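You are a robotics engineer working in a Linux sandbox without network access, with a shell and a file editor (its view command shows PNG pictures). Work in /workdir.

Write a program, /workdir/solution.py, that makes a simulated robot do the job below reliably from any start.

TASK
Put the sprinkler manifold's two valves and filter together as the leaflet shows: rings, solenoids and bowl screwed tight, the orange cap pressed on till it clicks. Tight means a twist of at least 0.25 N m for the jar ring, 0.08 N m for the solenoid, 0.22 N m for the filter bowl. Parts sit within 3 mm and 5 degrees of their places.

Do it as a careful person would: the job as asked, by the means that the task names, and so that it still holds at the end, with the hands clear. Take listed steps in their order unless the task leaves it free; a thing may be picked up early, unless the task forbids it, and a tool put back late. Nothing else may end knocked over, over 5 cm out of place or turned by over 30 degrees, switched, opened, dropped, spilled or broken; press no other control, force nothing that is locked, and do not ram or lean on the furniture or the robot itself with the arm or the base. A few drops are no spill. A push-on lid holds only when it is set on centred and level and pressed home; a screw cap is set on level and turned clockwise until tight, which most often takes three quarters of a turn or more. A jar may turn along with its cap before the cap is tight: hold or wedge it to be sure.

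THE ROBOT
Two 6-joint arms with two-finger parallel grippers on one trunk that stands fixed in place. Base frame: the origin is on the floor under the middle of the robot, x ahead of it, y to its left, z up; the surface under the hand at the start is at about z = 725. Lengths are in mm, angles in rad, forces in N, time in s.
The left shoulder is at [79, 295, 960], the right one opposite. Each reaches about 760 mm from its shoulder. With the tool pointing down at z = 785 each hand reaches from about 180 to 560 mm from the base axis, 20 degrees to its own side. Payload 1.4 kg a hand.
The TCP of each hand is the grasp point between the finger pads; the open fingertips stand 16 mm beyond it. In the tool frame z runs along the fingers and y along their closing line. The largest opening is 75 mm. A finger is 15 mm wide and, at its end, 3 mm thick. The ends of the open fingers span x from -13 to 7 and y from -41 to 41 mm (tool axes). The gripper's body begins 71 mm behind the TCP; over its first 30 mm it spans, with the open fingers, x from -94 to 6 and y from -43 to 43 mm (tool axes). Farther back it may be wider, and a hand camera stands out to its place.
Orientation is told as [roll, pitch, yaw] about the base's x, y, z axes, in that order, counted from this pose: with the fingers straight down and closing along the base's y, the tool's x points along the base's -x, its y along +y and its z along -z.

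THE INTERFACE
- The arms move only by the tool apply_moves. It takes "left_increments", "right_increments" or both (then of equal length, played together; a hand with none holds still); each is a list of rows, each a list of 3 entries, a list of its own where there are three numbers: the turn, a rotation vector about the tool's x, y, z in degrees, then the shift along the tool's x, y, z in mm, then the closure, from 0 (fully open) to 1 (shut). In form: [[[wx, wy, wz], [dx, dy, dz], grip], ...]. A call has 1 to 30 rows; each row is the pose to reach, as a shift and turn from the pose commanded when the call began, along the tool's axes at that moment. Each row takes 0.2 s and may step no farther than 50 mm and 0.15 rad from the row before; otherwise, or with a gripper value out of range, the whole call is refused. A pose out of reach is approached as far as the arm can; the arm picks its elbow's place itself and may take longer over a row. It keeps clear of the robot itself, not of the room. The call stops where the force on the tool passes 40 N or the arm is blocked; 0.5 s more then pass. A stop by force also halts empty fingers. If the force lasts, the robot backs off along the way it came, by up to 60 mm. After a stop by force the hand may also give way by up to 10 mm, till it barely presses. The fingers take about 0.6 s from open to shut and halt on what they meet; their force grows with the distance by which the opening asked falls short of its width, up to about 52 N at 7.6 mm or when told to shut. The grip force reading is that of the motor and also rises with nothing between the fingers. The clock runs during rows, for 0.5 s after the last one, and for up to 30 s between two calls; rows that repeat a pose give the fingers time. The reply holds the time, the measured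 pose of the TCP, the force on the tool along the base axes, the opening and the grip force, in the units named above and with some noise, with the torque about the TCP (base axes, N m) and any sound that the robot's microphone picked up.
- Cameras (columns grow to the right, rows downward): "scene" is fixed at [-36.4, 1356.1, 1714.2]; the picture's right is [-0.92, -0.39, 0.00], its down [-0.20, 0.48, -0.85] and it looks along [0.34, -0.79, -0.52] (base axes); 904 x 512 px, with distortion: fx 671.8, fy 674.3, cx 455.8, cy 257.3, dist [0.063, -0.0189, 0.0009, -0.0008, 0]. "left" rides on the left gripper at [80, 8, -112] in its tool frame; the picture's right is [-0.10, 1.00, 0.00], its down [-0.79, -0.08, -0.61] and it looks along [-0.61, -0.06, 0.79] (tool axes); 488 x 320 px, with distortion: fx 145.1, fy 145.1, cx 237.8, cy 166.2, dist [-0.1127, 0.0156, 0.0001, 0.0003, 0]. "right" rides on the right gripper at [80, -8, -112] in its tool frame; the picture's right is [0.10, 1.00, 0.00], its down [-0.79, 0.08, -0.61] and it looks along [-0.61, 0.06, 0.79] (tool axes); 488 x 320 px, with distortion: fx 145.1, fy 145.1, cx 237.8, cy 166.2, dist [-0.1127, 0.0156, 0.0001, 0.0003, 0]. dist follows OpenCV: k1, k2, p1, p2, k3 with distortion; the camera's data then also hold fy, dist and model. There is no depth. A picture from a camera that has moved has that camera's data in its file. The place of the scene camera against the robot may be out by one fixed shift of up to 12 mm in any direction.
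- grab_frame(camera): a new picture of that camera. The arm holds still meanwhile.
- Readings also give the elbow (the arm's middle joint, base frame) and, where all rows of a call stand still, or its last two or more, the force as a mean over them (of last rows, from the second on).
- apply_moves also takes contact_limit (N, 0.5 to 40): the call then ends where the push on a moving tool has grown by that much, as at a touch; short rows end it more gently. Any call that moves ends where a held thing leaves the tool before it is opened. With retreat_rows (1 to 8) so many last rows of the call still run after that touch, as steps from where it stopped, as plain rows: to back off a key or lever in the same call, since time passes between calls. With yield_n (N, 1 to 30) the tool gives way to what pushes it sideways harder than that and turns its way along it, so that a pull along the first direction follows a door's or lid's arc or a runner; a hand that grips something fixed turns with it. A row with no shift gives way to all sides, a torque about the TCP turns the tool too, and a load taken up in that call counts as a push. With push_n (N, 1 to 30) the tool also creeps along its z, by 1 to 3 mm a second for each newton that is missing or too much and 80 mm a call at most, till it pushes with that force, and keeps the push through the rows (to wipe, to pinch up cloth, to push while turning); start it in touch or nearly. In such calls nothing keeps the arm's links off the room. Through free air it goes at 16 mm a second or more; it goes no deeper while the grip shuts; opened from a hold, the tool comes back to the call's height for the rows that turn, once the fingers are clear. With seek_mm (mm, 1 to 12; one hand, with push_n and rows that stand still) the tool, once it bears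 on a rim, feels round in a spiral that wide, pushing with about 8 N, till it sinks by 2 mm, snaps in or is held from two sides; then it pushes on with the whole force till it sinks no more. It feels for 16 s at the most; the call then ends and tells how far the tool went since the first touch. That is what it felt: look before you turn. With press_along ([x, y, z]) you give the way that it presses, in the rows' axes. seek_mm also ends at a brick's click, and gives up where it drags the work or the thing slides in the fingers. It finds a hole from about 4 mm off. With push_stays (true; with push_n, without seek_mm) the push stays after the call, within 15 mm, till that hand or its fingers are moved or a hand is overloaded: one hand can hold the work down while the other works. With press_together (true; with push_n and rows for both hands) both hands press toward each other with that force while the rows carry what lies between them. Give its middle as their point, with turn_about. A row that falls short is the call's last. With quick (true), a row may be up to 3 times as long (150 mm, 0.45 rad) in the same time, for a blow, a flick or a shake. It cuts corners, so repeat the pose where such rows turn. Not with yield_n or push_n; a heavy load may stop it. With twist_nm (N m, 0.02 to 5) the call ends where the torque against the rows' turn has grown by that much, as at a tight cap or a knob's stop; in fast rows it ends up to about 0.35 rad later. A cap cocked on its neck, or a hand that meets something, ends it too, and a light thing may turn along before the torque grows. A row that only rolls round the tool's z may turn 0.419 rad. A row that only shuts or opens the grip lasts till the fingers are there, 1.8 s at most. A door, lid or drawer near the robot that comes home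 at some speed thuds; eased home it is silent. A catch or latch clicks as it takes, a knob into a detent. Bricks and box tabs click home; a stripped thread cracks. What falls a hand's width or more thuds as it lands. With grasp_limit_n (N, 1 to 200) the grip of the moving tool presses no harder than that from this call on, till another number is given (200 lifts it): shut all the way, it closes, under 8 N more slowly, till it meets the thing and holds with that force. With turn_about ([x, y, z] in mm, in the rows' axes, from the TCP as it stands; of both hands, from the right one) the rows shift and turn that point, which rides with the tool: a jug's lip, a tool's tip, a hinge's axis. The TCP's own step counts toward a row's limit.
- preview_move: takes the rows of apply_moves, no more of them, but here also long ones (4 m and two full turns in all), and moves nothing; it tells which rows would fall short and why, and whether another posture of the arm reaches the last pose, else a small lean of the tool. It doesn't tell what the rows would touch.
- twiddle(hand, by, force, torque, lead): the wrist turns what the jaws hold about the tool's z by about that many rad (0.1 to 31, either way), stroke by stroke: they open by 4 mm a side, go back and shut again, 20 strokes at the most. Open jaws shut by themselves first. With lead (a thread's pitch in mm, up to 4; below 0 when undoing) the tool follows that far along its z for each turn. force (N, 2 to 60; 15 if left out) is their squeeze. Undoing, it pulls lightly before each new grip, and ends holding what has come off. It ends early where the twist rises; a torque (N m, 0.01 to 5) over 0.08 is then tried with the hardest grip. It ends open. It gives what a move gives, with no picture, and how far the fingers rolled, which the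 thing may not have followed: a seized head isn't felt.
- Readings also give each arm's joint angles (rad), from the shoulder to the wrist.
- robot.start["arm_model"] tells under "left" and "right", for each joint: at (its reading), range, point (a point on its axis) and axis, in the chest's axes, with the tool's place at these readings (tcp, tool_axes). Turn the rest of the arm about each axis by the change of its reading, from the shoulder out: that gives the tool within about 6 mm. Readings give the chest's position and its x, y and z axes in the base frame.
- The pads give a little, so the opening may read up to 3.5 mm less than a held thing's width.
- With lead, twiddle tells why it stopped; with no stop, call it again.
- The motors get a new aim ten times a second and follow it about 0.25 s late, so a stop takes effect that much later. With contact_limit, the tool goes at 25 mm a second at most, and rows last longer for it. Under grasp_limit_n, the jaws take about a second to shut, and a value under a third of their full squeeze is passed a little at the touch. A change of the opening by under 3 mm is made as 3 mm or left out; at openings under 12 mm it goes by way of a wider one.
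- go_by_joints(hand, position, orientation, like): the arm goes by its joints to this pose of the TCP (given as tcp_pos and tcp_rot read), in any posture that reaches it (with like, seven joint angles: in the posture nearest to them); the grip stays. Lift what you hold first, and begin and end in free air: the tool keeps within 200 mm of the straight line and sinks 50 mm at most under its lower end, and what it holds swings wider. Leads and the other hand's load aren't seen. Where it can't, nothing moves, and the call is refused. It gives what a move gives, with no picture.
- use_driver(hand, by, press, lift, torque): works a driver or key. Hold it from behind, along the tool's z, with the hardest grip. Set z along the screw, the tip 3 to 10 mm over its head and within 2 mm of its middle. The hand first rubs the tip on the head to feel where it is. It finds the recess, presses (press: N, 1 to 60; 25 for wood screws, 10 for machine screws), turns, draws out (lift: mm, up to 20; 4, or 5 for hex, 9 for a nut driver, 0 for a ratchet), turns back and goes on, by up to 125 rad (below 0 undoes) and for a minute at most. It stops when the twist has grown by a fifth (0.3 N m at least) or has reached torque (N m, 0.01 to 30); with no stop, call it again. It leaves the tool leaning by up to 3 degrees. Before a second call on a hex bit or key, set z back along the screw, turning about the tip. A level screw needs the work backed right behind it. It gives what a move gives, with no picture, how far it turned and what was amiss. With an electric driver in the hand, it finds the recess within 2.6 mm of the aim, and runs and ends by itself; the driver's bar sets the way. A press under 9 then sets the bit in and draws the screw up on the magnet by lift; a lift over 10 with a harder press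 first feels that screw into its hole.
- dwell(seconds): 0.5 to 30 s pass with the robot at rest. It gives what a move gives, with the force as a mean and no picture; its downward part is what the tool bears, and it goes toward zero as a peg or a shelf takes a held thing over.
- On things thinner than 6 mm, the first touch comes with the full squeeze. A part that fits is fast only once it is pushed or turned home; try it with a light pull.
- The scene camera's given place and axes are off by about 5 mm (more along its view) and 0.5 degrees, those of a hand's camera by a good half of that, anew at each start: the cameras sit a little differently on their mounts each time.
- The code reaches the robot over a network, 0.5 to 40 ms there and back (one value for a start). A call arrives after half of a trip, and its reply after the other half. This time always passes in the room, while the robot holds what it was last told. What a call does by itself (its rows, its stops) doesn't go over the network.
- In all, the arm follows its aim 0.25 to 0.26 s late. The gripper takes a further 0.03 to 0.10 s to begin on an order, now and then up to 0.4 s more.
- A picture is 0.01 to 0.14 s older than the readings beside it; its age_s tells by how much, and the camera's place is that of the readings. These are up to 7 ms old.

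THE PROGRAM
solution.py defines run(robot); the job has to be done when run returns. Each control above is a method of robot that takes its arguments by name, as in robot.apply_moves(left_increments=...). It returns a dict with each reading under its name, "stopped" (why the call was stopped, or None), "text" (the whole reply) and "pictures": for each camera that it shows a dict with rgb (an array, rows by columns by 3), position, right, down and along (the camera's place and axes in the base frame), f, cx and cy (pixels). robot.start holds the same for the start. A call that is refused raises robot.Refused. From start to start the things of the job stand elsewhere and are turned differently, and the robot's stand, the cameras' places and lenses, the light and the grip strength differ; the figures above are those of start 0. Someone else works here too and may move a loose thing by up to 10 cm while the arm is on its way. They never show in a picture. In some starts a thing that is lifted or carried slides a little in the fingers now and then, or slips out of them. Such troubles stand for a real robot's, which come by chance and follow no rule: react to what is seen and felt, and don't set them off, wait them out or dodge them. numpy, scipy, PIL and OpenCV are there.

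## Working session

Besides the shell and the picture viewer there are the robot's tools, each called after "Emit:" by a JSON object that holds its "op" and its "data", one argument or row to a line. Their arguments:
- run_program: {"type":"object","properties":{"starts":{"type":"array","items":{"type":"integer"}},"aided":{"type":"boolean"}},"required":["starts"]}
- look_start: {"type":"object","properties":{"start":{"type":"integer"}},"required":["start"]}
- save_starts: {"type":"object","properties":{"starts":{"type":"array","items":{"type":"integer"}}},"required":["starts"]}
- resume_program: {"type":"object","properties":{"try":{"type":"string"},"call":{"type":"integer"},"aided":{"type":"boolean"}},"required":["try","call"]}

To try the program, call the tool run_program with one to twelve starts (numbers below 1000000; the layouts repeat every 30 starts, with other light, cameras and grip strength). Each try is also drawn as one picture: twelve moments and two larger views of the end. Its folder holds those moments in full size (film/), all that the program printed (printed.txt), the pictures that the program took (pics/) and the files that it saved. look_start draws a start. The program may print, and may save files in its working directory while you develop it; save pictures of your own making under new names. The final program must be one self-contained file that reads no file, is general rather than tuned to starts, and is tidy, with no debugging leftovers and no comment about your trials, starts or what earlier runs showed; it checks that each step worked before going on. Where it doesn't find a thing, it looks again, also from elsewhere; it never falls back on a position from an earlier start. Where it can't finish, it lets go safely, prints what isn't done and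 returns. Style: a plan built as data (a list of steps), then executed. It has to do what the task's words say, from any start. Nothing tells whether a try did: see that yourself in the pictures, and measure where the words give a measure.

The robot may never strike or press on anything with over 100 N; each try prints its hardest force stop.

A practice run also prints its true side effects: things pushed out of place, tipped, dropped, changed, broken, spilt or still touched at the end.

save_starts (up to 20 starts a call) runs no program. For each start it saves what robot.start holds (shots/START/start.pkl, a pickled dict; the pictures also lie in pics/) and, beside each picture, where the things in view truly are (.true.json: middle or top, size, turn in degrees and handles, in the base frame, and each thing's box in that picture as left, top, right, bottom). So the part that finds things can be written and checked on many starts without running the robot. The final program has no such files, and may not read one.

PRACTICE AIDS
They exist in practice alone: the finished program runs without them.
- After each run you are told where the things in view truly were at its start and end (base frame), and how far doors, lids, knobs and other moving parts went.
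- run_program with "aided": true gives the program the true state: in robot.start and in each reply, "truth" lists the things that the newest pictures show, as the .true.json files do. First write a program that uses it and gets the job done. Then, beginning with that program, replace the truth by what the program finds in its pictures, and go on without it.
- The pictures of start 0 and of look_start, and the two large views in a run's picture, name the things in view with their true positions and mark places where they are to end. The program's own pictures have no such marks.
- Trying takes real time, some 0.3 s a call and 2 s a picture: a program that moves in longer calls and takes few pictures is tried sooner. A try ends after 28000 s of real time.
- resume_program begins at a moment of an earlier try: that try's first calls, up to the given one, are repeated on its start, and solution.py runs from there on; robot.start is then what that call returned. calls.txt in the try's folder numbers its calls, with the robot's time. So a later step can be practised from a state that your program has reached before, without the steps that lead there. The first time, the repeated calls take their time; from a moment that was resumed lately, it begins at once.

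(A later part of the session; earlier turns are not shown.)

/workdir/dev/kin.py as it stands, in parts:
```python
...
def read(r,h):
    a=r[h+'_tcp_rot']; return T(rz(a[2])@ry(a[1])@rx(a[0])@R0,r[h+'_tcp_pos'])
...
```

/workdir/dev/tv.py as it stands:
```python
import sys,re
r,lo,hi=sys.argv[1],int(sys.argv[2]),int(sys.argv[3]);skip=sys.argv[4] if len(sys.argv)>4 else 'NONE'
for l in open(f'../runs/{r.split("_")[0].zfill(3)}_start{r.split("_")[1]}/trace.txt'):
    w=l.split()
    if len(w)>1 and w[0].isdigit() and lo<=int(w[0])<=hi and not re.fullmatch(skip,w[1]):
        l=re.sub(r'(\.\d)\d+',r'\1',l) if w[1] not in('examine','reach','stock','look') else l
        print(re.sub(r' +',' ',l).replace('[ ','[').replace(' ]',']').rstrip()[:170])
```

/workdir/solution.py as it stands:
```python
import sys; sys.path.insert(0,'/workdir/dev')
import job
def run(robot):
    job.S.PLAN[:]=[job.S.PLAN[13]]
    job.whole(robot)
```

Emit:
{"op": "run_program", "data": {
  "starts": [104,14,16,46,76,3,5,9,21,27,110,12],
  "aided": true
}}

```text
start 104: the program ran to its end; ended at 139 s after 80 calls; force stops 0; side effects: none; picture: runs/028_start104/film.png
truly, at the start (base frame, mm): diaphragm middle [490.0, 230.0, 750.0], turned -90.0 degrees; spring middle [434.0, -100.0, 734.0], turned -24.0 degrees; bonnet middle [418.0, 249.0, 748.0], turned -8.0 degrees; plunger middle [400.0, -19.0, 740.0], turned -56.0 degrees; diaphragm middle [436.0, 124.0, 740.0], turned 76.0 degrees; spring middle [537.0, -137.0, 746.0], turned 100.0 degrees; bonnet middle [580.0, 154.0, 760.0], turned -90.0 degrees; plunger middle [481.0, -108.0, 752.0], turned 90.0 degrees; gasket middle [582.0, -262.0, 747.0], turned -90.0 degrees; filter screen middle [548.0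, -322.0, 772.0], turned 141.0 degrees; jar ring middle [622.0, 240.0, 746.0], turned 62.0 degrees; solenoid middle [412.0, 31.0, 738.0], turned -123.0 degrees; jar ring middle [678.0, 146.0, 746.0], turned -90.0 degrees; solenoid middle [429.0, -339.0, 738.0], turned 173.0 degrees; filter bowl middle [672.0, -324.0, 759.0], turned 107.0 degrees; flush cap middle [414.0, -212.0, 732.0], turned -10.0 degrees
truly, at the end (base frame, mm): spring middle [434.0, -100.0, 734.0], turned -24.0 degrees; bonnet middle [418.0, 249.0, 748.0], turned -8.0 degrees; plunger middle [400.0, -19.0, 740.0], turned -56.0 degrees; diaphragm middle [436.0, 124.0, 740.0], turned 77.0 degrees; spring middle [537.0, -137.0, 746.0], turned 100.0 degrees; bonnet middle [580.0, 154.0, 760.0], turned -90.0 degrees; plunger middle [481.0, -108.0, 752.0], turned 90.0 degrees; gasket middle [582.0, -262.0, 747.0], turned -90.0 degrees; filter screen middle [630.0, 37.0, 814.0], turned 173.0 degrees; jar ring middle [622.0, 240.0, 746.0], turned 62.0 degrees; solenoid middle [412.0, 31.0, 738.0], turned -123.0 degrees; jar ring middle [678.0, 146.0, 746.0], turned -90.0 degrees; solenoid middle [429.0, -339.0, 738.0], turned 173.0 degrees; filter bowl middle [674.0, -323.0, 759.0], turned 55.0 degrees; flush cap middle [414.0, -212.0, 732.0], turned -10.0 degrees; black tray middle [570.0, 450.0, 740.0], turned -90.0 degrees
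The valves and the filter are put together.

start 14: the program ran to its end; ended at 151 s after 86 calls; force stops 0; side effects: none; picture: runs/028_start14/film.png
truly, at the start (base frame, mm): diaphragm middle [490.0, 230.0, 750.0], turned -90.0 degrees; spring middle [434.0, -100.0, 734.0], turned -24.0 degrees; bonnet middle [418.0, 249.0, 748.0], turned -8.0 degrees; plunger middle [400.0, -19.0, 740.0], turned -56.0 degrees; diaphragm middle [436.0, 124.0, 740.0], turned 76.0 degrees; spring middle [537.0, -137.0, 746.0], turned 100.0 degrees; bonnet middle [580.0, 154.0, 760.0], turned -90.0 degrees; plunger middle [481.0, -108.0, 752.0], turned 90.0 degrees; gasket middle [582.0, -262.0, 747.0], turned -90.0 degrees; filter screen middle [548.0, -322.0, 772.0], turned 141.0 degrees; jar ring middle [622.0, 240.0, 746.0], turned 62.0 degrees; solenoid middle [412.0, 31.0, 738.0], turned -123.0 degrees; jar ring middle [678.0, 146.0, 746.0], turned -90.0 degrees; solenoid middle [429.0, -339.0, 738.0], turned 173.0 degrees; filter bowl middle [672.0, -324.0, 759.0], turned 107.0 degrees; flush cap middle [414.0, -212.0, 732.0], turned -10.0 degrees
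truly, at the end (base frame, mm): diaphragm middle [490.0, 230.0, 750.0], turned -90.0 degrees; spring middle [434.0, -100.0, 734.0], turned -24.0 degrees; plunger middle [400.0, -19.0, 740.0], turned -56.0 degrees; diaphragm middle [436.0, 124.0, 740.0], turned 77.0 degrees; spring middle [537.0, -137.0, 746.0], turned 100.0 degrees; bonnet middle [580.0, 154.0, 760.0], turned -90.0 degrees; plunger middle [481.0, -108.0, 752.0], turned 90.0 degrees; gasket middle [582.0, -262.0, 747.0], turned -90.0 degrees; filter screen middle [630.0, 37.0, 815.0], turned 168.0 degrees; jar ring middle [622.0, 240.0, 746.0], turned 62.0 degrees; solenoid middle [412.0, 31.0, 738.0], turned -123.0 degrees; jar ring middle [678.0, 146.0, 746.0], turned -90.0 degrees; solenoid middle [429.0, -339.0, 738.0], turned 173.0 degrees; filter bowl middle [674.0, -323.0, 759.0], turned 55.0 degrees; flush cap middle [414.0, -212.0, 732.0], turned -10.0 degrees; black tray middle [570.0, 450.0, 740.0], turned -90.0 degrees
The valves and the filter are put together.

start 16: the program ran to its end; ended at 183 s after 103 calls; force stops 0; side effects: none; picture: runs/028_start16/film.png
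truly, at the start (base frame, mm): diaphragm middle [350.0, 138.0, 738.0], turned 65.0 degrees; spring middle [351.0, -126.0, 734.0], turned -116.0 degrees; bonnet middle [530.0, 180.0, 760.0], turned -90.0 degrees; plunger middle [341.0, -189.0, 740.0], turned -160.0 degrees; diaphragm middle [453.0, 165.0, 750.0], turned 137.0 degrees; spring middle [411.0, -21.0, 746.0], turned -148.0 degrees; bonnet middle [530.0, 104.0, 760.0], turned -90.0 degrees; plunger middle [364.0, -162.0, 740.0], turned -17.0 degrees; gasket middle [532.0, -312.0, 747.0], turned -90.0 degrees; filter screen middle [729.0, -387.0, 738.0], turned 94.0 degrees; jar ring middle [628.0, 182.0, 746.0], turned -90.0 degrees; solenoid middle [378.0, -91.0, 738.0], turned -3.0 degrees; jar ring middle [628.0, 96.0, 746.0], turned -90.0 degrees; solenoid middle [357.0, -373.0, 738.0], turned -125.0 degrees; filter bowl middle [628.0, -340.0, 782.0], turned -90.0 degrees; flush cap middle [463.0, -274.0, 744.0], turned -111.0 degrees
truly, at the end (base frame, mm): spring middle [351.0, -126.0, 734.0], turned -116.0 degrees; bonnet middle [530.0, 180.0, 760.0], turned -90.0 degrees; plunger middle [341.0, -189.0, 740.0], turned -160.0 degrees; diaphragm middle [453.0, 165.0, 750.0], turned 137.0 degrees; spring middle [411.0, -21.0, 746.0], turned -148.0 degrees; bonnet middle [530.0, 104.0, 760.0], turned -90.0 degrees; plunger middle [364.0, -162.0, 740.0], turned -17.0 degrees; gasket middle [532.0, -312.0, 747.0], turned -90.0 degrees; filter screen middle [580.0, -13.0, 814.0], turned 85.0 degrees; jar ring middle [628.0, 182.0, 746.0], turned -90.0 degrees; solenoid middle [378.0, -91.0, 738.0], turned -3.0 degrees; jar ring middle [628.0, 96.0, 746.0], turned -90.0 degrees; solenoid middle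 [357.0, -373.0, 738.0], turned -125.0 degrees; filter bowl middle [342.0, 37.0, 770.0], turned -27.0 degrees; flush cap middle [463.0, -274.0, 744.0], turned -111.0 degrees; yellow towel middle [495.0, 392.0, 749.0], its own corners [[603.0, 382.0, 730.0], [556.0, 481.0, 730.0], [395.0, 440.0, 774.0], [453.0, 274.0, 747.0]], 23% lying open
The valves and the filter are put together.

start 46: the program ran to its end; ended at 175 s after 99 calls; force stops 0; side effects: none; picture: runs/028_start46/film.png
truly, at the start (base frame, mm): diaphragm middle [350.0, 138.0, 738.0], turned 65.0 degrees; spring middle [351.0, -126.0, 734.0], turned -116.0 degrees; bonnet middle [530.0, 180.0, 760.0], turned -90.0 degrees; plunger middle [341.0, -189.0, 740.0], turned -160.0 degrees; diaphragm middle [453.0, 165.0, 750.0], turned 137.0 degrees; spring middle [411.0, -21.0, 746.0], turned -148.0 degrees; bonnet middle [530.0, 104.0, 760.0], turned -90.0 degrees; plunger middle [364.0, -162.0, 740.0], turned -17.0 degrees; gasket middle [532.0, -312.0, 747.0], turned -90.0 degrees; filter screen middle [729.0, -387.0, 738.0], turned 94.0 degrees; jar ring middle [628.0, 182.0, 746.0], turned -90.0 degrees; solenoid middle [378.0, -91.0, 738.0], turned -3.0 degrees; jar ring middle [628.0, 96.0, 746.0], turned -90.0 degrees; solenoid middle [357.0, -373.0, 738.0], turned -125.0 degrees; filter bowl middle [628.0, -340.0, 782.0], turned -90.0 degrees; flush cap middle [463.0, -274.0, 744.0], turned -111.0 degrees
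truly, at the end (base frame, mm): spring middle [351.0, -126.0, 734.0], turned -116.0 degrees; bonnet middle [530.0, 180.0, 760.0], turned -90.0 degrees; plunger middle [341.0, -189.0, 740.0], turned -160.0 degrees; diaphragm middle [453.0, 165.0, 750.0], turned 137.0 degrees; spring middle [411.0, -21.0, 746.0], turned -148.0 degrees; bonnet middle [530.0, 104.0, 760.0], turned -90.0 degrees; plunger middle [364.0, -162.0, 740.0], turned -17.0 degrees; gasket middle [532.0, -312.0, 747.0], turned -90.0 degrees; filter screen middle [580.0, -13.0, 814.0], turned 81.0 degrees; jar ring middle [628.0, 182.0, 746.0], turned -90.0 degrees; solenoid middle [378.0, -91.0, 738.0], turned -3.0 degrees; jar ring middle [628.0, 96.0, 746.0], turned -90.0 degrees; solenoid middle [357.0, -373.0, 738.0], turned -125.0 degrees; filter bowl middle [462.0, -370.0, 782.0], turned -96.0 degrees; flush cap middle [463.0, -274.0, 744.0], turned -111.0 degrees; yellow towel middle [495.0, 392.0, 749.0], its own corners [[603.0, 382.0, 730.0], [556.0, 481.0, 730.0], [395.0, 440.0, 774.0], [453.0, 274.0, 747.0]], 23% lying open
The valves and the filter are put together.

start 76: the program ran to its end; ended at 181 s after 103 calls; force stops 0; side effects: none; picture: runs/028_start76/film.png
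truly, at the start (base frame, mm): diaphragm middle [350.0, 138.0, 738.0], turned 65.0 degrees; spring middle [351.0, -126.0, 734.0], turned -116.0 degrees; bonnet middle [530.0, 180.0, 760.0], turned -90.0 degrees; plunger middle [341.0, -189.0, 740.0], turned -160.0 degrees; diaphragm middle [453.0, 165.0, 750.0], turned 137.0 degrees; spring middle [411.0, -21.0, 746.0], turned -148.0 degrees; bonnet middle [530.0, 104.0, 760.0], turned -90.0 degrees; plunger middle [364.0, -162.0, 740.0], turned -17.0 degrees; gasket middle [532.0, -312.0, 747.0], turned -90.0 degrees; filter screen middle [729.0, -386.0, 738.0], turned 94.0 degrees; jar ring middle [628.0, 182.0, 746.0], turned -90.0 degrees; solenoid middle [378.0, -91.0, 738.0], turned -3.0 degrees; jar ring middle [628.0, 96.0, 746.0], turned -90.0 degrees; solenoid middle [357.0, -373.0, 738.0], turned -125.0 degrees; filter bowl middle [628.0, -340.0, 782.0], turned -90.0 degrees; flush cap middle [463.0, -274.0, 744.0], turned -111.0 degrees
truly, at the end (base frame, mm): spring middle [351.0, -126.0, 734.0], turned -116.0 degrees; bonnet middle [530.0, 180.0, 760.0], turned -90.0 degrees; plunger middle [341.0, -189.0, 740.0], turned -160.0 degrees; diaphragm middle [453.0, 165.0, 750.0], turned 137.0 degrees; spring middle [411.0, -21.0, 746.0], turned -148.0 degrees; bonnet middle [530.0, 104.0, 760.0], turned -90.0 degrees; plunger middle [364.0, -162.0, 740.0], turned -17.0 degrees; gasket middle [532.0, -312.0, 747.0], turned -90.0 degrees; filter screen middle [579.0, -13.0, 814.0], turned 81.0 degrees; jar ring middle [628.0, 182.0, 746.0], turned -90.0 degrees; solenoid middle [378.0, -91.0, 738.0], turned -3.0 degrees; jar ring middle [628.0, 96.0, 746.0], turned -90.0 degrees; solenoid middle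 [357.0, -373.0, 738.0], turned -125.0 degrees; filter bowl middle [460.0, -369.0, 782.0], turned -97.0 degrees; flush cap middle [463.0, -274.0, 744.0], turned -111.0 degrees; black tray middle [520.0, 400.0, 740.0], turned -90.0 degrees
The valves and the filter are put together.

start 3: the program ran to its end; ended at 121 s after 69 calls; force stops 0; side effects: none; picture: runs/028_start3/film.png
truly, at the start (base frame, mm): diaphragm middle [379.0, 219.0, 738.0], turned -36.0 degrees; spring middle [494.0, -141.0, 746.0], turned -97.0 degrees; bonnet middle [353.0, 134.0, 748.0], turned -159.0 degrees; plunger middle [348.0, -140.0, 740.0], turned 28.0 degrees; diaphragm middle [453.0, 223.0, 750.0], turned -179.0 degrees; spring middle [390.0, 43.0, 732.0], turned -90.0 degrees; bonnet middle [560.0, 154.0, 760.0], turned -94.0 degrees; plunger middle [366.0, -40.0, 740.0], turned 114.0 degrees; gasket middle [532.0, -262.0, 747.0], turned -90.0 degrees; filter screen middle [563.0, -320.0, 772.0], turned -150.0 degrees; jar ring middle [628.0, 232.0, 746.0], turned -90.0 degrees; solenoid middle [421.0, -125.0, 750.0], turned -163.0 degrees; jar ring middle [628.0, 146.0, 746.0], turned -90.0 degrees; solenoid middle [458.0, -300.0, 750.0], turned 0.0 degrees; filter bowl middle [654.0, -354.0, 759.0], turned -103.0 degrees; flush cap middle [367.0, -200.0, 732.0], turned -35.0 degrees
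truly, at the end (base frame, mm): diaphragm middle [379.0, 219.0, 738.0], turned -36.0 degrees; spring middle [494.0, -141.0, 746.0], turned -97.0 degrees; bonnet middle [353.0, 134.0, 748.0], turned -159.0 degrees; plunger middle [348.0, -140.0, 740.0], turned 28.0 degrees; spring middle [390.0, 43.0, 732.0], turned -90.0 degrees; bonnet middle [560.0, 154.0, 760.0], turned -94.0 degrees; plunger middle [366.0, -40.0, 740.0], turned 114.0 degrees; gasket middle [532.0, -262.0, 747.0], turned -90.0 degrees; filter screen middle [580.0, 36.0, 814.0], turned -114.0 degrees; jar ring middle [628.0, 232.0, 746.0], turned -90.0 degrees; solenoid middle [421.0, -127.0, 750.0], turned -79.0 degrees; jar ring middle [628.0, 146.0, 746.0], turned -90.0 degrees; solenoid middle [459.0, -297.0, 750.0], turned 66.0 degrees; filter bowl middle [648.0, -353.0, 758.0], turned -170.0 degrees; flush cap middle [367.0, -200.0, 732.0], turned -35.0 degrees; black tray middle [520.0, 450.0, 740.0], turned -90.0 degrees
The valves and the filter are put together.

start 5: the program ran to its end; ended at 257 s after 155 calls; force stops 0; side effects: none; picture: runs/028_start5/film.png
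truly, at the start (base frame, mm): diaphragm middle [514.0, 292.0, 750.0], turned 52.0 degrees; spring middle [460.0, -25.0, 746.0], turned 39.0 degrees; bonnet middle [423.0, 336.0, 748.0], turned -38.0 degrees; plunger middle [417.0, 129.0, 740.0], turned 61.0 degrees; diaphragm middle [429.0, 240.0, 738.0], turned 123.0 degrees; spring middle [398.0, 61.0, 734.0], turned -60.0 degrees; bonnet middle [580.0, 254.0, 760.0], turned -90.0 degrees; plunger middle [440.0, 162.0, 740.0], turned -115.0 degrees; gasket middle [582.0, -162.0, 747.0], turned -90.0 degrees; filter screen middle [673.0, -259.0, 772.0], turned 170.0 degrees; jar ring middle [684.0, 369.0, 746.0], turned 83.0 degrees; solenoid middle [400.0, 12.0, 738.0], turned -104.0 degrees; jar ring middle [678.0, 246.0, 746.0], turned -90.0 degrees; solenoid middle [463.0, -97.0, 750.0], turned 10.0 degrees; filter bowl middle [701.0, -173.0, 759.0], turned 161.0 degrees; flush cap middle [472.0, -140.0, 744.0], turned 12.0 degrees
truly, at the end (base frame, mm): diaphragm middle [514.0, 292.0, 750.0], turned 52.0 degrees; spring middle [460.0, -25.0, 746.0], turned 39.0 degrees; bonnet middle [423.0, 336.0, 748.0], turned -38.0 degrees; plunger middle [417.0, 129.0, 740.0], turned 61.0 degrees; diaphragm middle [429.0, 240.0, 738.0], turned 123.0 degrees; spring middle [398.0, 61.0, 734.0], turned -60.0 degrees; bonnet middle [580.0, 254.0, 760.0], turned -90.0 degrees; plunger middle [440.0, 162.0, 740.0], turned -115.0 degrees; gasket middle [582.0, -162.0, 747.0], turned -90.0 degrees; filter screen middle [629.0, 136.0, 814.0], turned -163.0 degrees; jar ring middle [684.0, 369.0, 746.0], turned 83.0 degrees; solenoid middle [400.0, 12.0, 738.0], turned -104.0 degrees; jar ring middle [678.0, 246.0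, 746.0], turned -90.0 degrees; solenoid middle [464.0, -99.0, 750.0], turned -79.0 degrees; filter bowl middle [701.0, -170.0, 759.0], turned 110.0 degrees; flush cap middle [472.0, -140.0, 744.0], turned 12.0 degrees
The valves and the filter are put together.

start 9: the program ran to its end; ended at 144 s after 83 calls; force stops 0; side effects: none; picture: runs/028_start9/film.png
truly, at the start (base frame, mm): diaphragm middle [346.0, 251.0, 738.0], turned 164.0 degrees; spring middle [410.0, 169.0, 746.0], turned 20.0 degrees; bonnet middle [360.0, 334.0, 748.0], turned 18.0 degrees; plunger middle [465.0, -33.0, 752.0], turned 145.0 degrees; diaphragm middle [431.0, 334.0, 750.0], turned 65.0 degrees; spring middle [376.0, 131.0, 734.0], turned -125.0 degrees; bonnet middle [530.0, 254.0, 760.0], turned -90.0 degrees; plunger middle [350.0, 169.0, 740.0], turned -141.0 degrees; gasket middle [532.0, -162.0, 747.0], turned -90.0 degrees; filter screen middle [522.0, -262.0, 772.0], turned -144.0 degrees; jar ring middle [609.0, 332.0, 746.0], turned -3.0 degrees; solenoid middle [342.0, 30.0, 738.0], turned 41.0 degrees; jar ring middle [628.0, 246.0, 746.0], turned -90.0 degrees; solenoid middle [417.0, -63.0, 750.0], turned 13.0 degrees; filter bowl middle [599.0, -230.0, 759.0], turned 9.0 degrees; flush cap middle [428.0, -237.0, 744.0], turned -85.0 degrees
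truly, at the end (base frame, mm): diaphragm middle [346.0, 251.0, 738.0], turned 164.0 degrees; spring middle [410.0, 169.0, 746.0], turned 20.0 degrees; bonnet middle [360.0, 334.0, 748.0], turned 18.0 degrees; plunger middle [465.0, -33.0, 752.0], turned 145.0 degrees; diaphragm middle [431.0, 334.0, 750.0], turned 65.0 degrees; spring middle [376.0, 131.0, 734.0], turned -125.0 degrees; bonnet middle [530.0, 254.0, 760.0], turned -90.0 degrees; plunger middle [350.0, 169.0, 740.0], turned -141.0 degrees; gasket middle [532.0, -162.0, 747.0], turned -90.0 degrees; filter screen middle [579.0, 136.0, 814.0], turned -101.0 degrees; jar ring middle [609.0, 332.0, 746.0], turned -3.0 degrees; solenoid middle [342.0, 30.0, 738.0], turned 41.0 degrees; jar ring middle [628.0, 246.0, 746.0], turned -90.0 degrees; solenoid middle [417.0, -63.0, 750.0], turned 13.0 degrees; filter bowl middle [599.0, -230.0, 759.0], turned 9.0 degrees; flush cap middle [428.0, -237.0, 744.0], turned -85.0 degrees
The valves and the filter are put together.

start 21: the program ran to its end; ended at 129 s after 73 calls; force stops 0; side effects: none; picture: runs/028_start21/film.png
truly, at the start (base frame, mm): diaphragm middle [458.0, 247.0, 750.0], turned 12.0 degrees; spring middle [424.0, 28.0, 746.0], turned 7.0 degrees; bonnet middle [381.0, 135.0, 754.0], turned -142.0 degrees; plunger middle [341.0, 27.0, 740.0], turned -145.0 degrees; diaphragm middle [367.0, 220.0, 738.0], turned 127.0 degrees; spring middle [386.0, -127.0, 734.0], turned -115.0 degrees; bonnet middle [530.0, 154.0, 760.0], turned -90.0 degrees; gasket middle [532.0, -262.0, 747.0], turned -90.0 degrees; filter screen middle [535.0, -366.0, 772.0], turned 162.0 degrees; jar ring middle [610.0, 265.0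, 746.0], turned 141.0 degrees; solenoid middle [384.0, -49.0, 744.0], turned -140.0 degrees; jar ring middle [628.0, 146.0, 746.0], turned -90.0 degrees; solenoid middle [357.0, -239.0, 738.0], turned -114.0 degrees; filter bowl middle [636.0, -311.0, 759.0], turned 56.0 degrees; flush cap middle [366.0, -180.0, 732.0], turned -155.0 degrees; folded teal t-shirt middle [526.0, -527.0, 777.0], turned -90.0 degrees
truly, at the end (base frame, mm): spring middle [424.0, 28.0, 746.0], turned 7.0 degrees; bonnet middle [381.0, 135.0, 754.0], turned -142.0 degrees; plunger middle [341.0, 27.0, 740.0], turned -145.0 degrees; spring middle [386.0, -127.0, 734.0], turned -115.0 degrees; bonnet middle [530.0, 154.0, 760.0], turned -90.0 degrees; plunger middle [463.0, -138.0, 752.0], turned 171.0 degrees; gasket middle [532.0, -262.0, 747.0], turned -90.0 degrees; filter screen middle [581.0, 37.0, 814.0], turned -155.0 degrees; jar ring middle [610.0, 265.0, 746.0], turned 141.0 degrees; solenoid middle [384.0, -49.0, 744.0], turned -140.0 degrees; jar ring middle [628.0, 146.0, 746.0], turned -90.0 degrees; solenoid middle [357.0, -239.0, 738.0], turned -114.0 degrees; filter bowl middle [636.0, -311.0, 759.0], turned 56.0 degrees; flush cap middle [366.0, -180.0, 732.0], turned -155.0 degrees; yellow towel middle [494.0, 442.0, 749.0], its own corners [[603.0, 433.0, 730.0], [556.0, 531.0, 730.0], [395.0, 490.0, 774.0], [452.0, 324.0, 747.0]], 23% lying open; folded teal t-shirt middle [526.0, -527.0, 777.0], turned -90.0 degrees
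The valves and the filter are put together.

start 27: the program ran to its end; ended at 140 s after 78 calls; force stops 0; side effects: none; picture: runs/028_start27/film.png
truly, at the start (base frame, mm): diaphragm middle [377.0, 249.0, 738.0], turned 5.0 degrees; spring middle [342.0, 87.0, 734.0], turned 35.0 degrees; bonnet middle [464.0, 262.0, 760.0], turned 73.0 degrees; plunger middle [418.0, 55.0, 752.0], turned -26.0 degrees; diaphragm middle [386.0, 192.0, 740.0], turned 179.0 degrees; spring middle [499.0, -78.0, 746.0], turned 46.0 degrees; bonnet middle [530.0, 204.0, 760.0], turned -90.0 degrees; plunger middle [373.0, 53.0, 740.0], turned 27.0 degrees; gasket middle [532.0, -212.0, 747.0], turned -90.0 degrees; filter screen middle [504.0, -304.0, 772.0], turned -60.0 degrees; jar ring middle [628.0, 282.0, 746.0], turned -90.0 degrees; solenoid middle [381.0, 123.0, 743.0], turned 124.0 degrees; jar ring middle [628.0, 196.0, 746.0], turned -90.0 degrees; solenoid middle [361.0, -130.0, 738.0], turned -148.0 degrees; filter bowl middle [660.0, -290.0, 759.0], turned -10.0 degrees; flush cap middle [414.0, -242.0, 744.0], turned 90.0 degrees
truly, at the end (base frame, mm): diaphragm middle [377.0, 249.0, 738.0], turned 5.0 degrees; spring middle [342.0, 87.0, 734.0], turned 35.0 degrees; bonnet middle [464.0, 262.0, 760.0], turned 73.0 degrees; plunger middle [418.0, 55.0, 752.0], turned -26.0 degrees; diaphragm middle [386.0, 192.0, 740.0], turned 179.0 degrees; spring middle [499.0, -78.0, 746.0], turned 46.0 degrees; bonnet middle [530.0, 204.0, 760.0], turned -90.0 degrees; plunger middle [373.0, 53.0, 740.0], turned 27.0 degrees; gasket middle [532.0, -212.0, 747.0], turned -90.0 degrees; filter screen middle [580.0, 87.0, 814.0],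 turned -22.0 degrees; jar ring middle [628.0, 282.0, 746.0], turned -90.0 degrees; solenoid middle [381.0, 123.0, 743.0], turned 125.0 degrees; jar ring middle [628.0, 196.0, 746.0], turned -90.0 degrees; solenoid middle [361.0, -130.0, 738.0], turned -148.0 degrees; filter bowl middle [660.0, -290.0, 759.0], turned -10.0 degrees; flush cap middle [414.0, -242.0, 744.0], turned 90.0 degrees
The valves and the filter are put together.

start 110: the program ran to its end; ended at 200 s after 120 calls; force stops 0; side effects: none; picture: runs/028_start110/film.png
truly, at the start (base frame, mm): diaphragm middle [461.0, 256.0, 750.0], turned -3.0 degrees; spring middle [375.0, 130.0, 732.0], turned 91.0 degrees; bonnet middle [436.0, 336.0, 760.0], turned 93.0 degrees; plunger middle [387.0, 148.0, 740.0], turned 8.0 degrees; diaphragm middle [373.0, 288.0, 738.0], turned -84.0 degrees; spring middle [344.0, 83.0, 734.0], turned 43.0 degrees; bonnet middle [530.0, 254.0, 760.0], turned -90.0 degrees; plunger middle [415.0, 174.0, 752.0], turned 166.0 degrees; gasket middle [532.0, -162.0, 747.0], turned -90.0 degrees; filter screen middle [477.0, -259.0, 772.0], turned 29.0 degrees; jar ring middle [645.0, 363.0, 746.0], turned -173.0 degrees; solenoid middle [346.0, 27.0, 738.0], turned 172.0 degrees; jar ring middle [628.0, 246.0, 746.0], turned -90.0 degrees; solenoid middle [335.0, -167.0, 738.0], turned -99.0 degrees; filter bowl middle [623.0, -217.0, 759.0], turned 9.0 degrees; flush cap middle [366.0, -239.0, 732.0], turned 127.0 degrees
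truly, at the end (base frame, mm): diaphragm middle [461.0, 256.0, 750.0], turned -3.0 degrees; spring middle [375.0, 130.0, 732.0], turned 91.0 degrees; bonnet middle [436.0, 336.0, 760.0], turned 93.0 degrees; plunger middle [387.0, 148.0, 740.0], turned 8.0 degrees; diaphragm middle [373.0, 288.0, 738.0], turned -84.0 degrees; spring middle [344.0, 83.0, 734.0], turned 43.0 degrees; bonnet middle [530.0, 254.0, 760.0], turned -90.0 degrees; plunger middle [415.0, 174.0, 752.0], turned 166.0 degrees; gasket middle [532.0, -162.0, 747.0], turned -90.0 degrees; filter screen middle [579.0, 137.0, 814.0], turned 46.0 degrees; jar ring middle [645.0, 363.0, 746.0], turned -173.0 degrees; solenoid middle [346.0, 27.0, 738.0], turned 172.0 degrees; jar ring middle [628.0, 246.0, 746.0], turned -90.0 degrees; solenoid middle [335.0, -167.0, 738.0], turned -99.0 degrees; filter bowl middle [624.0, -219.0, 759.0], turned -43.0 degrees; flush cap middle [366.0, -239.0, 732.0], turned 127.0 degrees
The valves and the filter are put together.

start 12: the program ran to its end; ended at 124 s after 69 calls; force stops 0; side effects: none; picture: runs/028_start12/film.png
truly, at the start (base frame, mm): diaphragm middle [348.0, 244.0, 738.0], turned -10.0 degrees; spring middle [387.0, 29.0, 734.0], turned 126.0 degrees; bonnet middle [497.0, 300.0, 760.0], turned -33.0 degrees; plunger middle [345.0, -70.0, 740.0], turned 69.0 degrees; diaphragm middle [345.0, 172.0, 738.0], turned 45.0 degrees; spring middle [356.0, 116.0, 734.0], turned 1.0 degrees; bonnet middle [513.0, 217.0, 760.0], turned -71.0 degrees; plunger middle [418.0, 107.0, 752.0], turned -171.0 degrees; gasket middle [532.0, -212.0, 747.0], turned -90.0 degrees; filter screen middle [529.0, -263.0,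 772.0], turned -168.0 degrees; jar ring middle [628.0, 282.0, 746.0], turned -90.0 degrees; solenoid middle [384.0, -52.0, 744.0], turned 178.0 degrees; jar ring middle [628.0, 196.0, 746.0], turned -90.0 degrees; solenoid middle [421.0, -103.0, 750.0], turned -53.0 degrees; filter bowl middle [580.0, -308.0, 756.0], turned -172.0 degrees; flush cap middle [429.0, -213.0, 744.0], turned 160.0 degrees
truly, at the end (base frame, mm): spring middle [387.0, 29.0, 734.0], turned 126.0 degrees; bonnet middle [497.0, 300.0, 760.0], turned -33.0 degrees; plunger middle [345.0, -70.0, 740.0], turned 69.0 degrees; spring middle [356.0, 116.0, 734.0], turned 1.0 degrees; bonnet middle [513.0, 217.0, 760.0], turned -71.0 degrees; plunger middle [418.0, 107.0, 752.0], turned -171.0 degrees; gasket middle [532.0, -212.0, 747.0], turned -90.0 degrees; filter screen middle [579.0, 86.0, 814.0], turned -128.0 degrees; jar ring middle [628.0, 282.0, 746.0], turned -90.0 degrees; solenoid middle [384.0, -51.0, 744.0], turned 176.0 degrees; jar ring middle [628.0, 196.0, 746.0], turned -90.0 degrees; solenoid middle [421.0, -103.0, 750.0], turned -53.0 degrees; filter bowl middle [580.0, -308.0, 756.0], turned -172.0 degrees; flush cap middle [429.0, -213.0, 744.0], turned 160.0 degrees; yellow towel middle [494.0, 492.0, 749.0], its own corners [[603.0, 483.0, 730.0], [556.0, 581.0, 730.0], [395.0, 540.0, 774.0], [452.0, 374.0, 747.0]], 23% lying open; folded teal t-shirt middle [526.0, -477.0, 777.0], turned -90.0 degrees
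The valves and the filter are put together.
```

```bash
cd /workdir/dev; for s in 104 14 16 46 76 3 5 9 21 27 110 12; do echo "== $s"; python tv.py 28_$s 0 999 2>/dev/null | grep -E "pushed|TROUBLE|put back|CRASH|rocked|circled|STEP|press" | cut -c1-150 | tail -12; done
```

```text
== 104
36 STEP filter screen filter [367.8 0. -0.1] 0
63 rocked [3.2 0.6 47.6 -1.3 -0.0] lag [-3.3 -1.8 -4.3]
67 rocked [-0.2 -0.6 44.0 -0.9 0.0] lag [-1.5 -1.1 -0.8]
69 press 3 [-0.3 -0.1 -1.1] []
70 press 6 [-1.9 0.3 -2.1] []
71 press 9 [-1.6 -0.7 -3.8] []
72 press 12 [-2.1 -0.0 -6.2] []
73 pushed [-1.9 -0.8 42.2 -0.5 -0.1] lag [-0.3 -0.7 2.2]
78 STEP filter screen filter [0.7 1.5 42.6] 0
== 14
37 STEP filter screen filter [368.0 1.0 0.3] 0
59 circled [0.3 -1.1 48.3 -0.5 -0.4] lag [-1.3 0.1 -3.4]
72 rocked [1.2 -0.1 45.4 -1.2 -0.2] lag [-2.8 -1.3 -2.5]
74 press 3 [-0.7 -0.0 -1.2] []
75 press 6 [-2.5 1.6 -2.3] []
76 press 9 [-1.8 -0.1 -4.4] []
77 press 12 [-2.3 -0.1 -7.2] []
78 pushed [-0.6 1.0 43.8 -1.0 -0.8] lag [-1.0 -2.0 0.4]
83 STEP filter screen filter [0.4 3.3 42.8] 0
== 16
36 STEP filter screen filter [401.6 90.0 -34.3] 0
57 STEP filter screen filter [402.3 90.0 -34.1] 0
81 circled [-0.2 0.6 49.1 -0.3 -0.6] lag [1.8 -0.6 -4.3]
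92 press 3 [0.1 -1.1 -3.5] []
93 press 6 [0.3 -2.4 -6.9] []
94 press 9 [-0.4 -1.2 -7.9] []
95 press 12 [-0.8 -1.4 -9.0] []
96 pushed [-0.0 -0.0 43.1 0.1 -0.2] lag [0.2 0.4 3.]
101 STEP filter screen filter [0.4 0.4 42.5] 0
== 46
36 STEP filter screen filter [401.6 90.0 -34.2] 0
58 STEP filter screen filter [402.5 90.0 -34.1] 0
81 circled [-0.3 0.2 47.8 -0.2 -0.4] lag [1.2 0.8 -2.7]
85 rocked [-0.0 1.9 46.3 -0.1 -0.6] lag [0.7 -0.6 -4.1]
87 press 3 [-0.0 0.0 -2.0] []
88 press 6 [0.1 -1.5 -4.4] []
89 press 9 [0.0 -1.7 -5.7] []
90 press 12 [-0.3 -0.9 -6.7] []
91 press 16 [-0.8 -1.3 -8.0] []
92 pushed [0.2 1.7 45.0 -0.2 -0.4] lag [0.7 -0.5 -1.1]
97 STEP filter screen filter [0.2 1.0 42.2] 0
== 76
36 STEP filter screen filter [402.2 90.0 -34.3] 0
59 STEP filter screen filter [402.7 90.0 -34.1] 0
85 circled [-0.4 -0.2 47.2 -0.2 -0.1] lag [0.8 0.4 -1.7]
89 rocked [0.3 0.6 46.8 -0.5 -0.4] lag [0.3 -0.1 -3.9]
91 press 3 [0.0 -0.5 -1.1] []
92 press 6 [0.1 -1.1 -4.6] []
93 press 9 [0.0 -1.6 -6.0] []
94 press 12 [-0.3 -1.5 -7.0] []
95 press 16 [-0.5 -1.3 -8.2] []
96 pushed [1.0 0.3 44.6 -0.5 -0.4] lag [-0.3 0.1 -0.2]
101 STEP filter screen filter [0.1 0.4 42.0] 0
== 3
36 STEP filter screen filter [356.8 0. -0.0] 0
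57 press 3 [-0.1 -1.0 -1.2] []
58 press 6 [-1.1 -0.3 -2.4] []
59 press 9 [-1.5 -0.2 -5.1] []
60 press 12 [-1.9 -0.4 -7.0] []
61 press 16 [-1.8 -0.8 -8.4] []
62 pushed [1.3 0.9 43.0 -0.3 -0.1] lag [-2.0 -1.6 0.7]
67 STEP filter screen filter [0.5 0.4 42.0] 0
== 5
106 press 6 [-1.9 -0.4 -3.8] []
107 press 9 [-0.7 0.1 -5.2] []
108 press 12 [-1.0 0.2 -6.4] []
109 pushed [1.0 -0.1 44.6 -0.7 -0.2] lag [-1.5 -0.6 -0.6]
119 STEP filter screen filter [2.7 5.3 42.2] 0
143 press 3 [-0.2 0.4 -1.3] []
144 press 6 [-0.4 0.9 -2.2] []
145 press 9 [0.6 -0.5 -3.5] []
146 press 12 [1.6 0.2 -3.9] []
147 press 16 [0.7 -0.3 -4.8] []
148 pushed [1.3 -0.0 42.4 -0.5 -0.0] lag [0.0 -1.3 1.7]
153 STEP filter screen filter [0.1 0.6 42.2] 0
== 9
36 STEP filter screen filter [402.4 1.3 -0.3] 0
58 circled [0.8 0.6 48.4 -0.5 -0.5] lag [-0.3 -0.4 -2.4]
70 rocked [1.2 0.3 46.7 -1.3 -0.8] lag [-2.8 -1.2 -4.0]
72 press 3 [-1.5 0.3 -1.2] []
73 press 6 [-1.4 -0.0 -2.7] []
74 press 9 [-1.7 -0.4 -6.1] []
75 press 12 [-2.1 -1.0 -8.2] []
76 pushed [-0.0 -0.4 44.6 -0.4 -0.5] lag [-2.2 -0.7 -0.8]
81 STEP filter screen filter [0.9 1.4 42.2] 0
== 21
36 STEP filter screen filter [404.8 0.9 0.7] 0
61 press 3 [-1.0 0.4 -1.5] []
62 press 6 [-1.2 -1.3 -3.3] []
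63 press 9 [-1.7 -0.9 -5.3] []
64 press 12 [-1.6 -0.9 -6.5] []
65 press 16 [-2.0 -0.7 -7.7] []
66 pushed [1.5 1.1 43.6 -0.5 -0.4] lag [-1.7 -0.7 0.5]
71 STEP filter screen filter [0.6 0.8 42.1] 0
== 27
36 STEP filter screen filter [397.7 0. 0.1] 0
57 circled [0.8 -0.2 48.4 -0.9 -0.1] lag [-1.0 -0.2 -3.3]
66 press 3 [-0.1 -0.8 -0.7] []
67 press 6 [-0.0 -1.5 -2.0] []
68 press 9 [-1.2 -0.7 -4.2] []
69 press 12 [-1.5 -0.9 -7.3] []
70 press 16 [-1.3 -2.0 -9.2] []
71 pushed [1.9 1.0 43.3 -1.1 -0.2] lag [-2.4 -1.6 -0.4]
76 STEP filter screen filter [1. 2.3 41.9] 0
== 110
73 press 9 [-1.3 -0.4 -5.4] []
74 press 12 [-1.5 -0.9 -7.6] []
75 press 16 [-1.9 -0.7 -9.7] []
76 pushed [1.2 0.8 43.9 -0.3 -0.9] lag [-1.0 -0.8 0.1]
86 STEP filter screen filter [1.8 3.5 41.6] 0
108 press 3 [-0.3 0.4 -1.5] []
109 press 6 [-1.1 -0.0 -2.5] []
110 press 9 [-0.9 0.5 -4.7] []
111 press 12 [-1.2 1.2 -5.5] []
112 press 16 [-1.3 2.0 -7.0] []
113 pushed [1.6 0.4 43.8 -0.7 -0.1] lag [-1.5 -0.7 -1.1]
118 STEP filter screen filter [0.3 0.8 42.] 0
== 12
36 STEP filter screen filter [353.3 0. -0.1] 0
58 press 3 [-0.1 -1.0 -1.5] []
59 press 6 [-1.4 -0.3 -2.5] []
60 press 9 [-1.1 -1.8 -5.0] []
61 press 12 [-1.6 -1.3 -9.1] []
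62 pushed [0.7 -0.1 43.1 -0.7 -0.4] lag [-2.8 -1.2 0.1]
67 STEP filter screen filter [0.2 0.5 41.9] 0
```

```bash
cd /workdir/dev; cat build.py; python build.py; wc ../solution.py; grep -n -E "\bnote\(|\bstate\(|\bfound\(|\bmark\(|sounds\(|troubled|seen_by|dbg|open\(|pickle|truth" ../solution.py; python -m pyflakes ../solution.py 2>&1 | head; sed -n 1,60p ../solution.py
```

```text
"""python build.py  -> writes solution.py (final, debug lines stripped) ; load() -> module with debug lines"""
import glob,sys,types,re
def source(debug):
    parts=[open(f).read() for f in sorted(glob.glob('/workdir/src/[a-z]_*.py'))]
    s='\n\n'.join(parts)
    return s if debug else ''.join(l for l in s.splitlines(True) if not l.rstrip().endswith('#dbg'))
def load():
    m=types.ModuleType('sol');sys.modules['sol']=m
    m.note=lambda *a:None;m.seen_by=lambda *a:None;m.mark=lambda *a:None;m.state=lambda *a:None;m.sounds=lambda *a:None;m.found=lambda *a:None;m.troubled=lambda *a:None
    for f in sorted(glob.glob('/workdir/src/[a-z]_*.py')): exec(compile(open(f).read(),f,'exec'),m.__dict__)
    return m
if __name__=='__main__': open('/workdir/solution.py','w').write(source(False))
  2585  16474 130547 ../solution.py
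2556:def reopen(bench, step):
2577:                steps[:0] = reopen(bench, steps[0])
python3.13: No module named pyflakes
"""Put the sprinkler manifold together: two valves and a filter, in the order of the leaflet.

The board and the manifold are the landmarks: every hand picture is fitted to their model, which
calibrates the soft arms as they work. All parts are bodies of revolution. Each is found in the
pictures, stood up or passed to the other hand by way of the bench where need be, set in its
place, screwed or pressed home, and looked at again.

Lengths are in mm and angles in rad; poses are 4 x 4 matrices in the frame of the bench.
"""
from contextlib import suppress
from dataclasses import dataclass, field, replace
from functools import cache
from itertools import chain, islice, product

import cv2
import numpy as np
from scipy.ndimage import minimum_filter1d
from scipy.spatial import KDTree
from scipy.spatial.transform import Rotation


class Trouble(Exception):
    """A step has gone wrong; it may be tried again."""


class Missing(Trouble):
    """A part is nowhere to be seen."""


class Missed(Trouble):
    """A part could not be taken where it was seen."""


class Slipped(Trouble):
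    """A part has left the fingers."""


class Blocked(Trouble):
    """A part does not go into its place."""


# ---------------------------------------------------------------- geometry

X, Y, Z = EYE = np.eye(3)
DEG = np.pi / 180


def norm(v):
    return np.sqrt(np.einsum("...i,...i", v, v))


def unit(v):
    return v / (norm(v)[..., None] + 1e-12)


def grid(*axes):
    """All combinations of the values, one array for each axis."""
    return [a.ravel() for a in np.meshgrid(*axes, indexing="ij")]
```

```bash
cd /workdir/dev; cat > lint.py <<'EOF'
import ast,builtins,sys,collections,re
src=open('/workdir/solution.py').read();T=ast.parse(src)
import symtable
top=symtable.symtable(src,'s','exec');G={s.get_name() for s in top.get_symbols() if s.is_assigned() or s.is_imported() or s.is_namespace()}
def walk(t):
    for s in t.get_symbols():
        n=s.get_name()
        if s.is_global() and s.is_referenced() and n not in G and not hasattr(builtins,n): print('UNDEFINED',n,'in',t.get_name())
    for c in t.get_children(): walk(c)
walk(top)
loads=collections.Counter(n.id for n in ast.walk(T) if isinstance(n,ast.Name) and isinstance(n.ctx,ast.Load))
attrs=collections.Counter(n.attr for n in ast.walk(T) if isinstance(n,ast.Attribute) and isinstance(n.ctx,ast.Load))
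for g in sorted(G):
    if not loads[g]: print('unused global',g)
for c in ast.walk(T):
    if isinstance(c,ast.ClassDef):
        for f in c.body:
            n=f.name if isinstance(f,ast.FunctionDef) else f.target.id if isinstance(f,ast.AnnAssign) else None
            if n and not attrs[n] and not n.startswith('__'): print('unused member',c.name,n)
    if isinstance(c,ast.FunctionDef):
        L={n.id for n in ast.walk(c) if isinstance(n,ast.Name) and isinstance(n.ctx,ast.Load)}|{n.target.id for n in ast.walk(c) if isinstance(n,ast.AugAssign) and isinstance(n.target,ast.Name)}
        St={n.id for n in ast.walk(c) if isinstance(n,ast.Name) and isinstance(n.ctx,ast.Store)}|{a.arg for a in c.args.args}
        u=St-L-{'_','self','cls'}
        if u: print('unused local',c.name,c.lineno,u)
st={n.attr for n in ast.walk(T) if isinstance(n,ast.Attribute) and isinstance(n.ctx,ast.Store)}
print('unused attrs',[a for a in st if not attrs[a]])
print('long lines',sum(len(l)>135 for l in src.splitlines()),max(map(len,src.splitlines())))
EOF
python lint.py; grep -n -E "^\s*#|  # " ../solution.py | cut -c1-170; grep -n "print(" ../solution.py
```

```text
UNDEFINED self in top
UNDEFINED bench in top
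UNDEFINED part in top
unused global run
unused local manifold_bodies 315 {'x'}
unused local sight 2044 {'share'}
unused local snap_on 2236 {'step'}
unused local outline 227 {'eye'}
unused local find_fingers 883 {'share_found'}
unused attrs []
long lines 1 137
42:# ---------------------------------------------------------------- geometry
129:# ---------------------------------------------------------------- shapes
277:# ---------------------------------------------------------------- the bench and the parts
286:# The board's frame has its origin in the middle of its top; the manifold's frame is the same
287:# when it stands midway between its cleats.
332:# Room that is left to the leaflet behind the board and to the tray and the cloths beside it.
346:    bands: tuple                # where it may be held: (radius, from z, to z)
347:    squeeze: float              # N
348:    reversible: bool = False    # both ends are alike
350:    outline: float = .14        # the least share of its outline that shows as edges
390:KINDS = [RING, DIAPHRAGM, CAP, GASKET, BONNET, BOWL, SOLENOID, SCREEN, SPRING, PLUNGER]     # the plainest first
397:    port: str = None            # where it is fitted
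398:    handled: bool = False       # it has been in a hand, so it is no trick of the light
399:    seated: bool = False        # it was felt to go into its place
401:    views: list = field(default_factory=list)   # pictures of it where it lies now
416:# ---------------------------------------------------------------- pictures and edges
429:        self.hands = []         # the bodies of the robot that may be in the way
580:# ---------------------------------------------------------------- the arms
584:# Each joint: where it sits on the link before, its axis and its angle at a reading of zero.
592:STIFFNESS = np.array([500, 350, 500, 25, 12, 30])      # N m/rad
594:# A finger along the tool's z: (z, its edge toward -x, its thickness). Its other edge is at x = 6.5.
597:# The fingers' and the motor's outline as the hand's camera sees it: (x, y from the pad, z).
608:# Balls (x, y, z, radius) at the hand's corners, and the front top edge (x, z) of the trunk's crossbar from a shoulder.
759:        self.part = self.width = None   # what is held, and the opening with which
760:        self.hold = None                # the held part's pose in the tool's frame
761:        self.holds = []                 # the same as it was gripped and as it was last seen to have slid
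762:        self.mishaps = []               # joint readings at which the present step has gone wrong
904:# ---------------------------------------------------------------- the bench: looking and getting about
971:        self.goodwill = 0.      # toward faint finds; it grows as a part is sought in vain
1018:    # ---- looking
1039:            # What the picture alone says is what the fit has gained over the prediction.
1096:    # ---- getting about
1221:# ---------------------------------------------------------------- finding parts
1224:TINT = np.float32([-.1, .16, -.02])         # what the wood's glow does to the tones of a flank
1225:SEARCHED = ((-340, 235), (-385, 370))       # in the board's frame
1251:        # The table's and the board's own tones follow the picture, with its blotches and soft shadows.
1292:            odds = odds + .6 * np.array_equal(colour, MESH)     # it can hardly be told from wood
1318:        # A polished flank mirrors the floor when it stands and the lamps when it lies.
1331:    area: float             # of it that the pictures show
1332:    quality: float          # the mean evidence of the colours there
1333:    share: float            # of the outline that meets an edge
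1334:    ease: float             # how readily a part would stay in that pose
1455:            # Where the outline is the same either way up, the colours have to tell.
1526:# ---------------------------------------------------------------- planning grips and regrips
1540:        # The fingertips reach that far beyond the part's axis.
1596:        # A slant about these axes lowers the edge near the hand or, held by the wall, the edge across from it.
1816:# ---------------------------------------------------------------- taking and setting down
1893:        # Where the pictures disagree, the one from this hand tells best where the fingers must go.
1986:# ---------------------------------------------------------------- fitting
1991:    rim: float              # the height of the post's or bore's rim above the board
1993:    slant: float = 0        # the lip comes down with its near edge low over a post, its far edge into a bore
1994:    lip: float = 0          # the height of the lip on the part
1995:    hidden: bool = False    # it is a hole out of sight, in the bottom of a wider bore
1996:    tight: float = 0        # so much of the way's end takes a firm push
2005:    rest: float             # where it comes to rest
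2006:    guides: tuple = ()      # the kinds of parts that it is aimed at, if not the port itself
2007:    fasten: object = None   # how it is then screwed or pressed on
2008:    home: float = None      # and where that leaves it
2009:    torque: float = None    # N m
2011:    lean: float = 8 * DEG   # at most, as it rests
2288:        # A camera close behind a neighbour sees too little.
2350:            # Fingers that slip on a part that is down have turned it harder than was asked.
2367:# ---------------------------------------------------------------- the job
2393:            # In its place a part shows little of its colours, so its outline has to speak for it.
2538:                # It may have been something else that was taken for the part.
2531:            print(f"{step.kind.name}, {step.port}: {trouble}")
2579:        print(f"Given up: {trouble}. Not done:", "; ".join(f"{step.kind.name} ({step.port})" for step in steps))
2585:        print("The valves and the filter are put together.")
```

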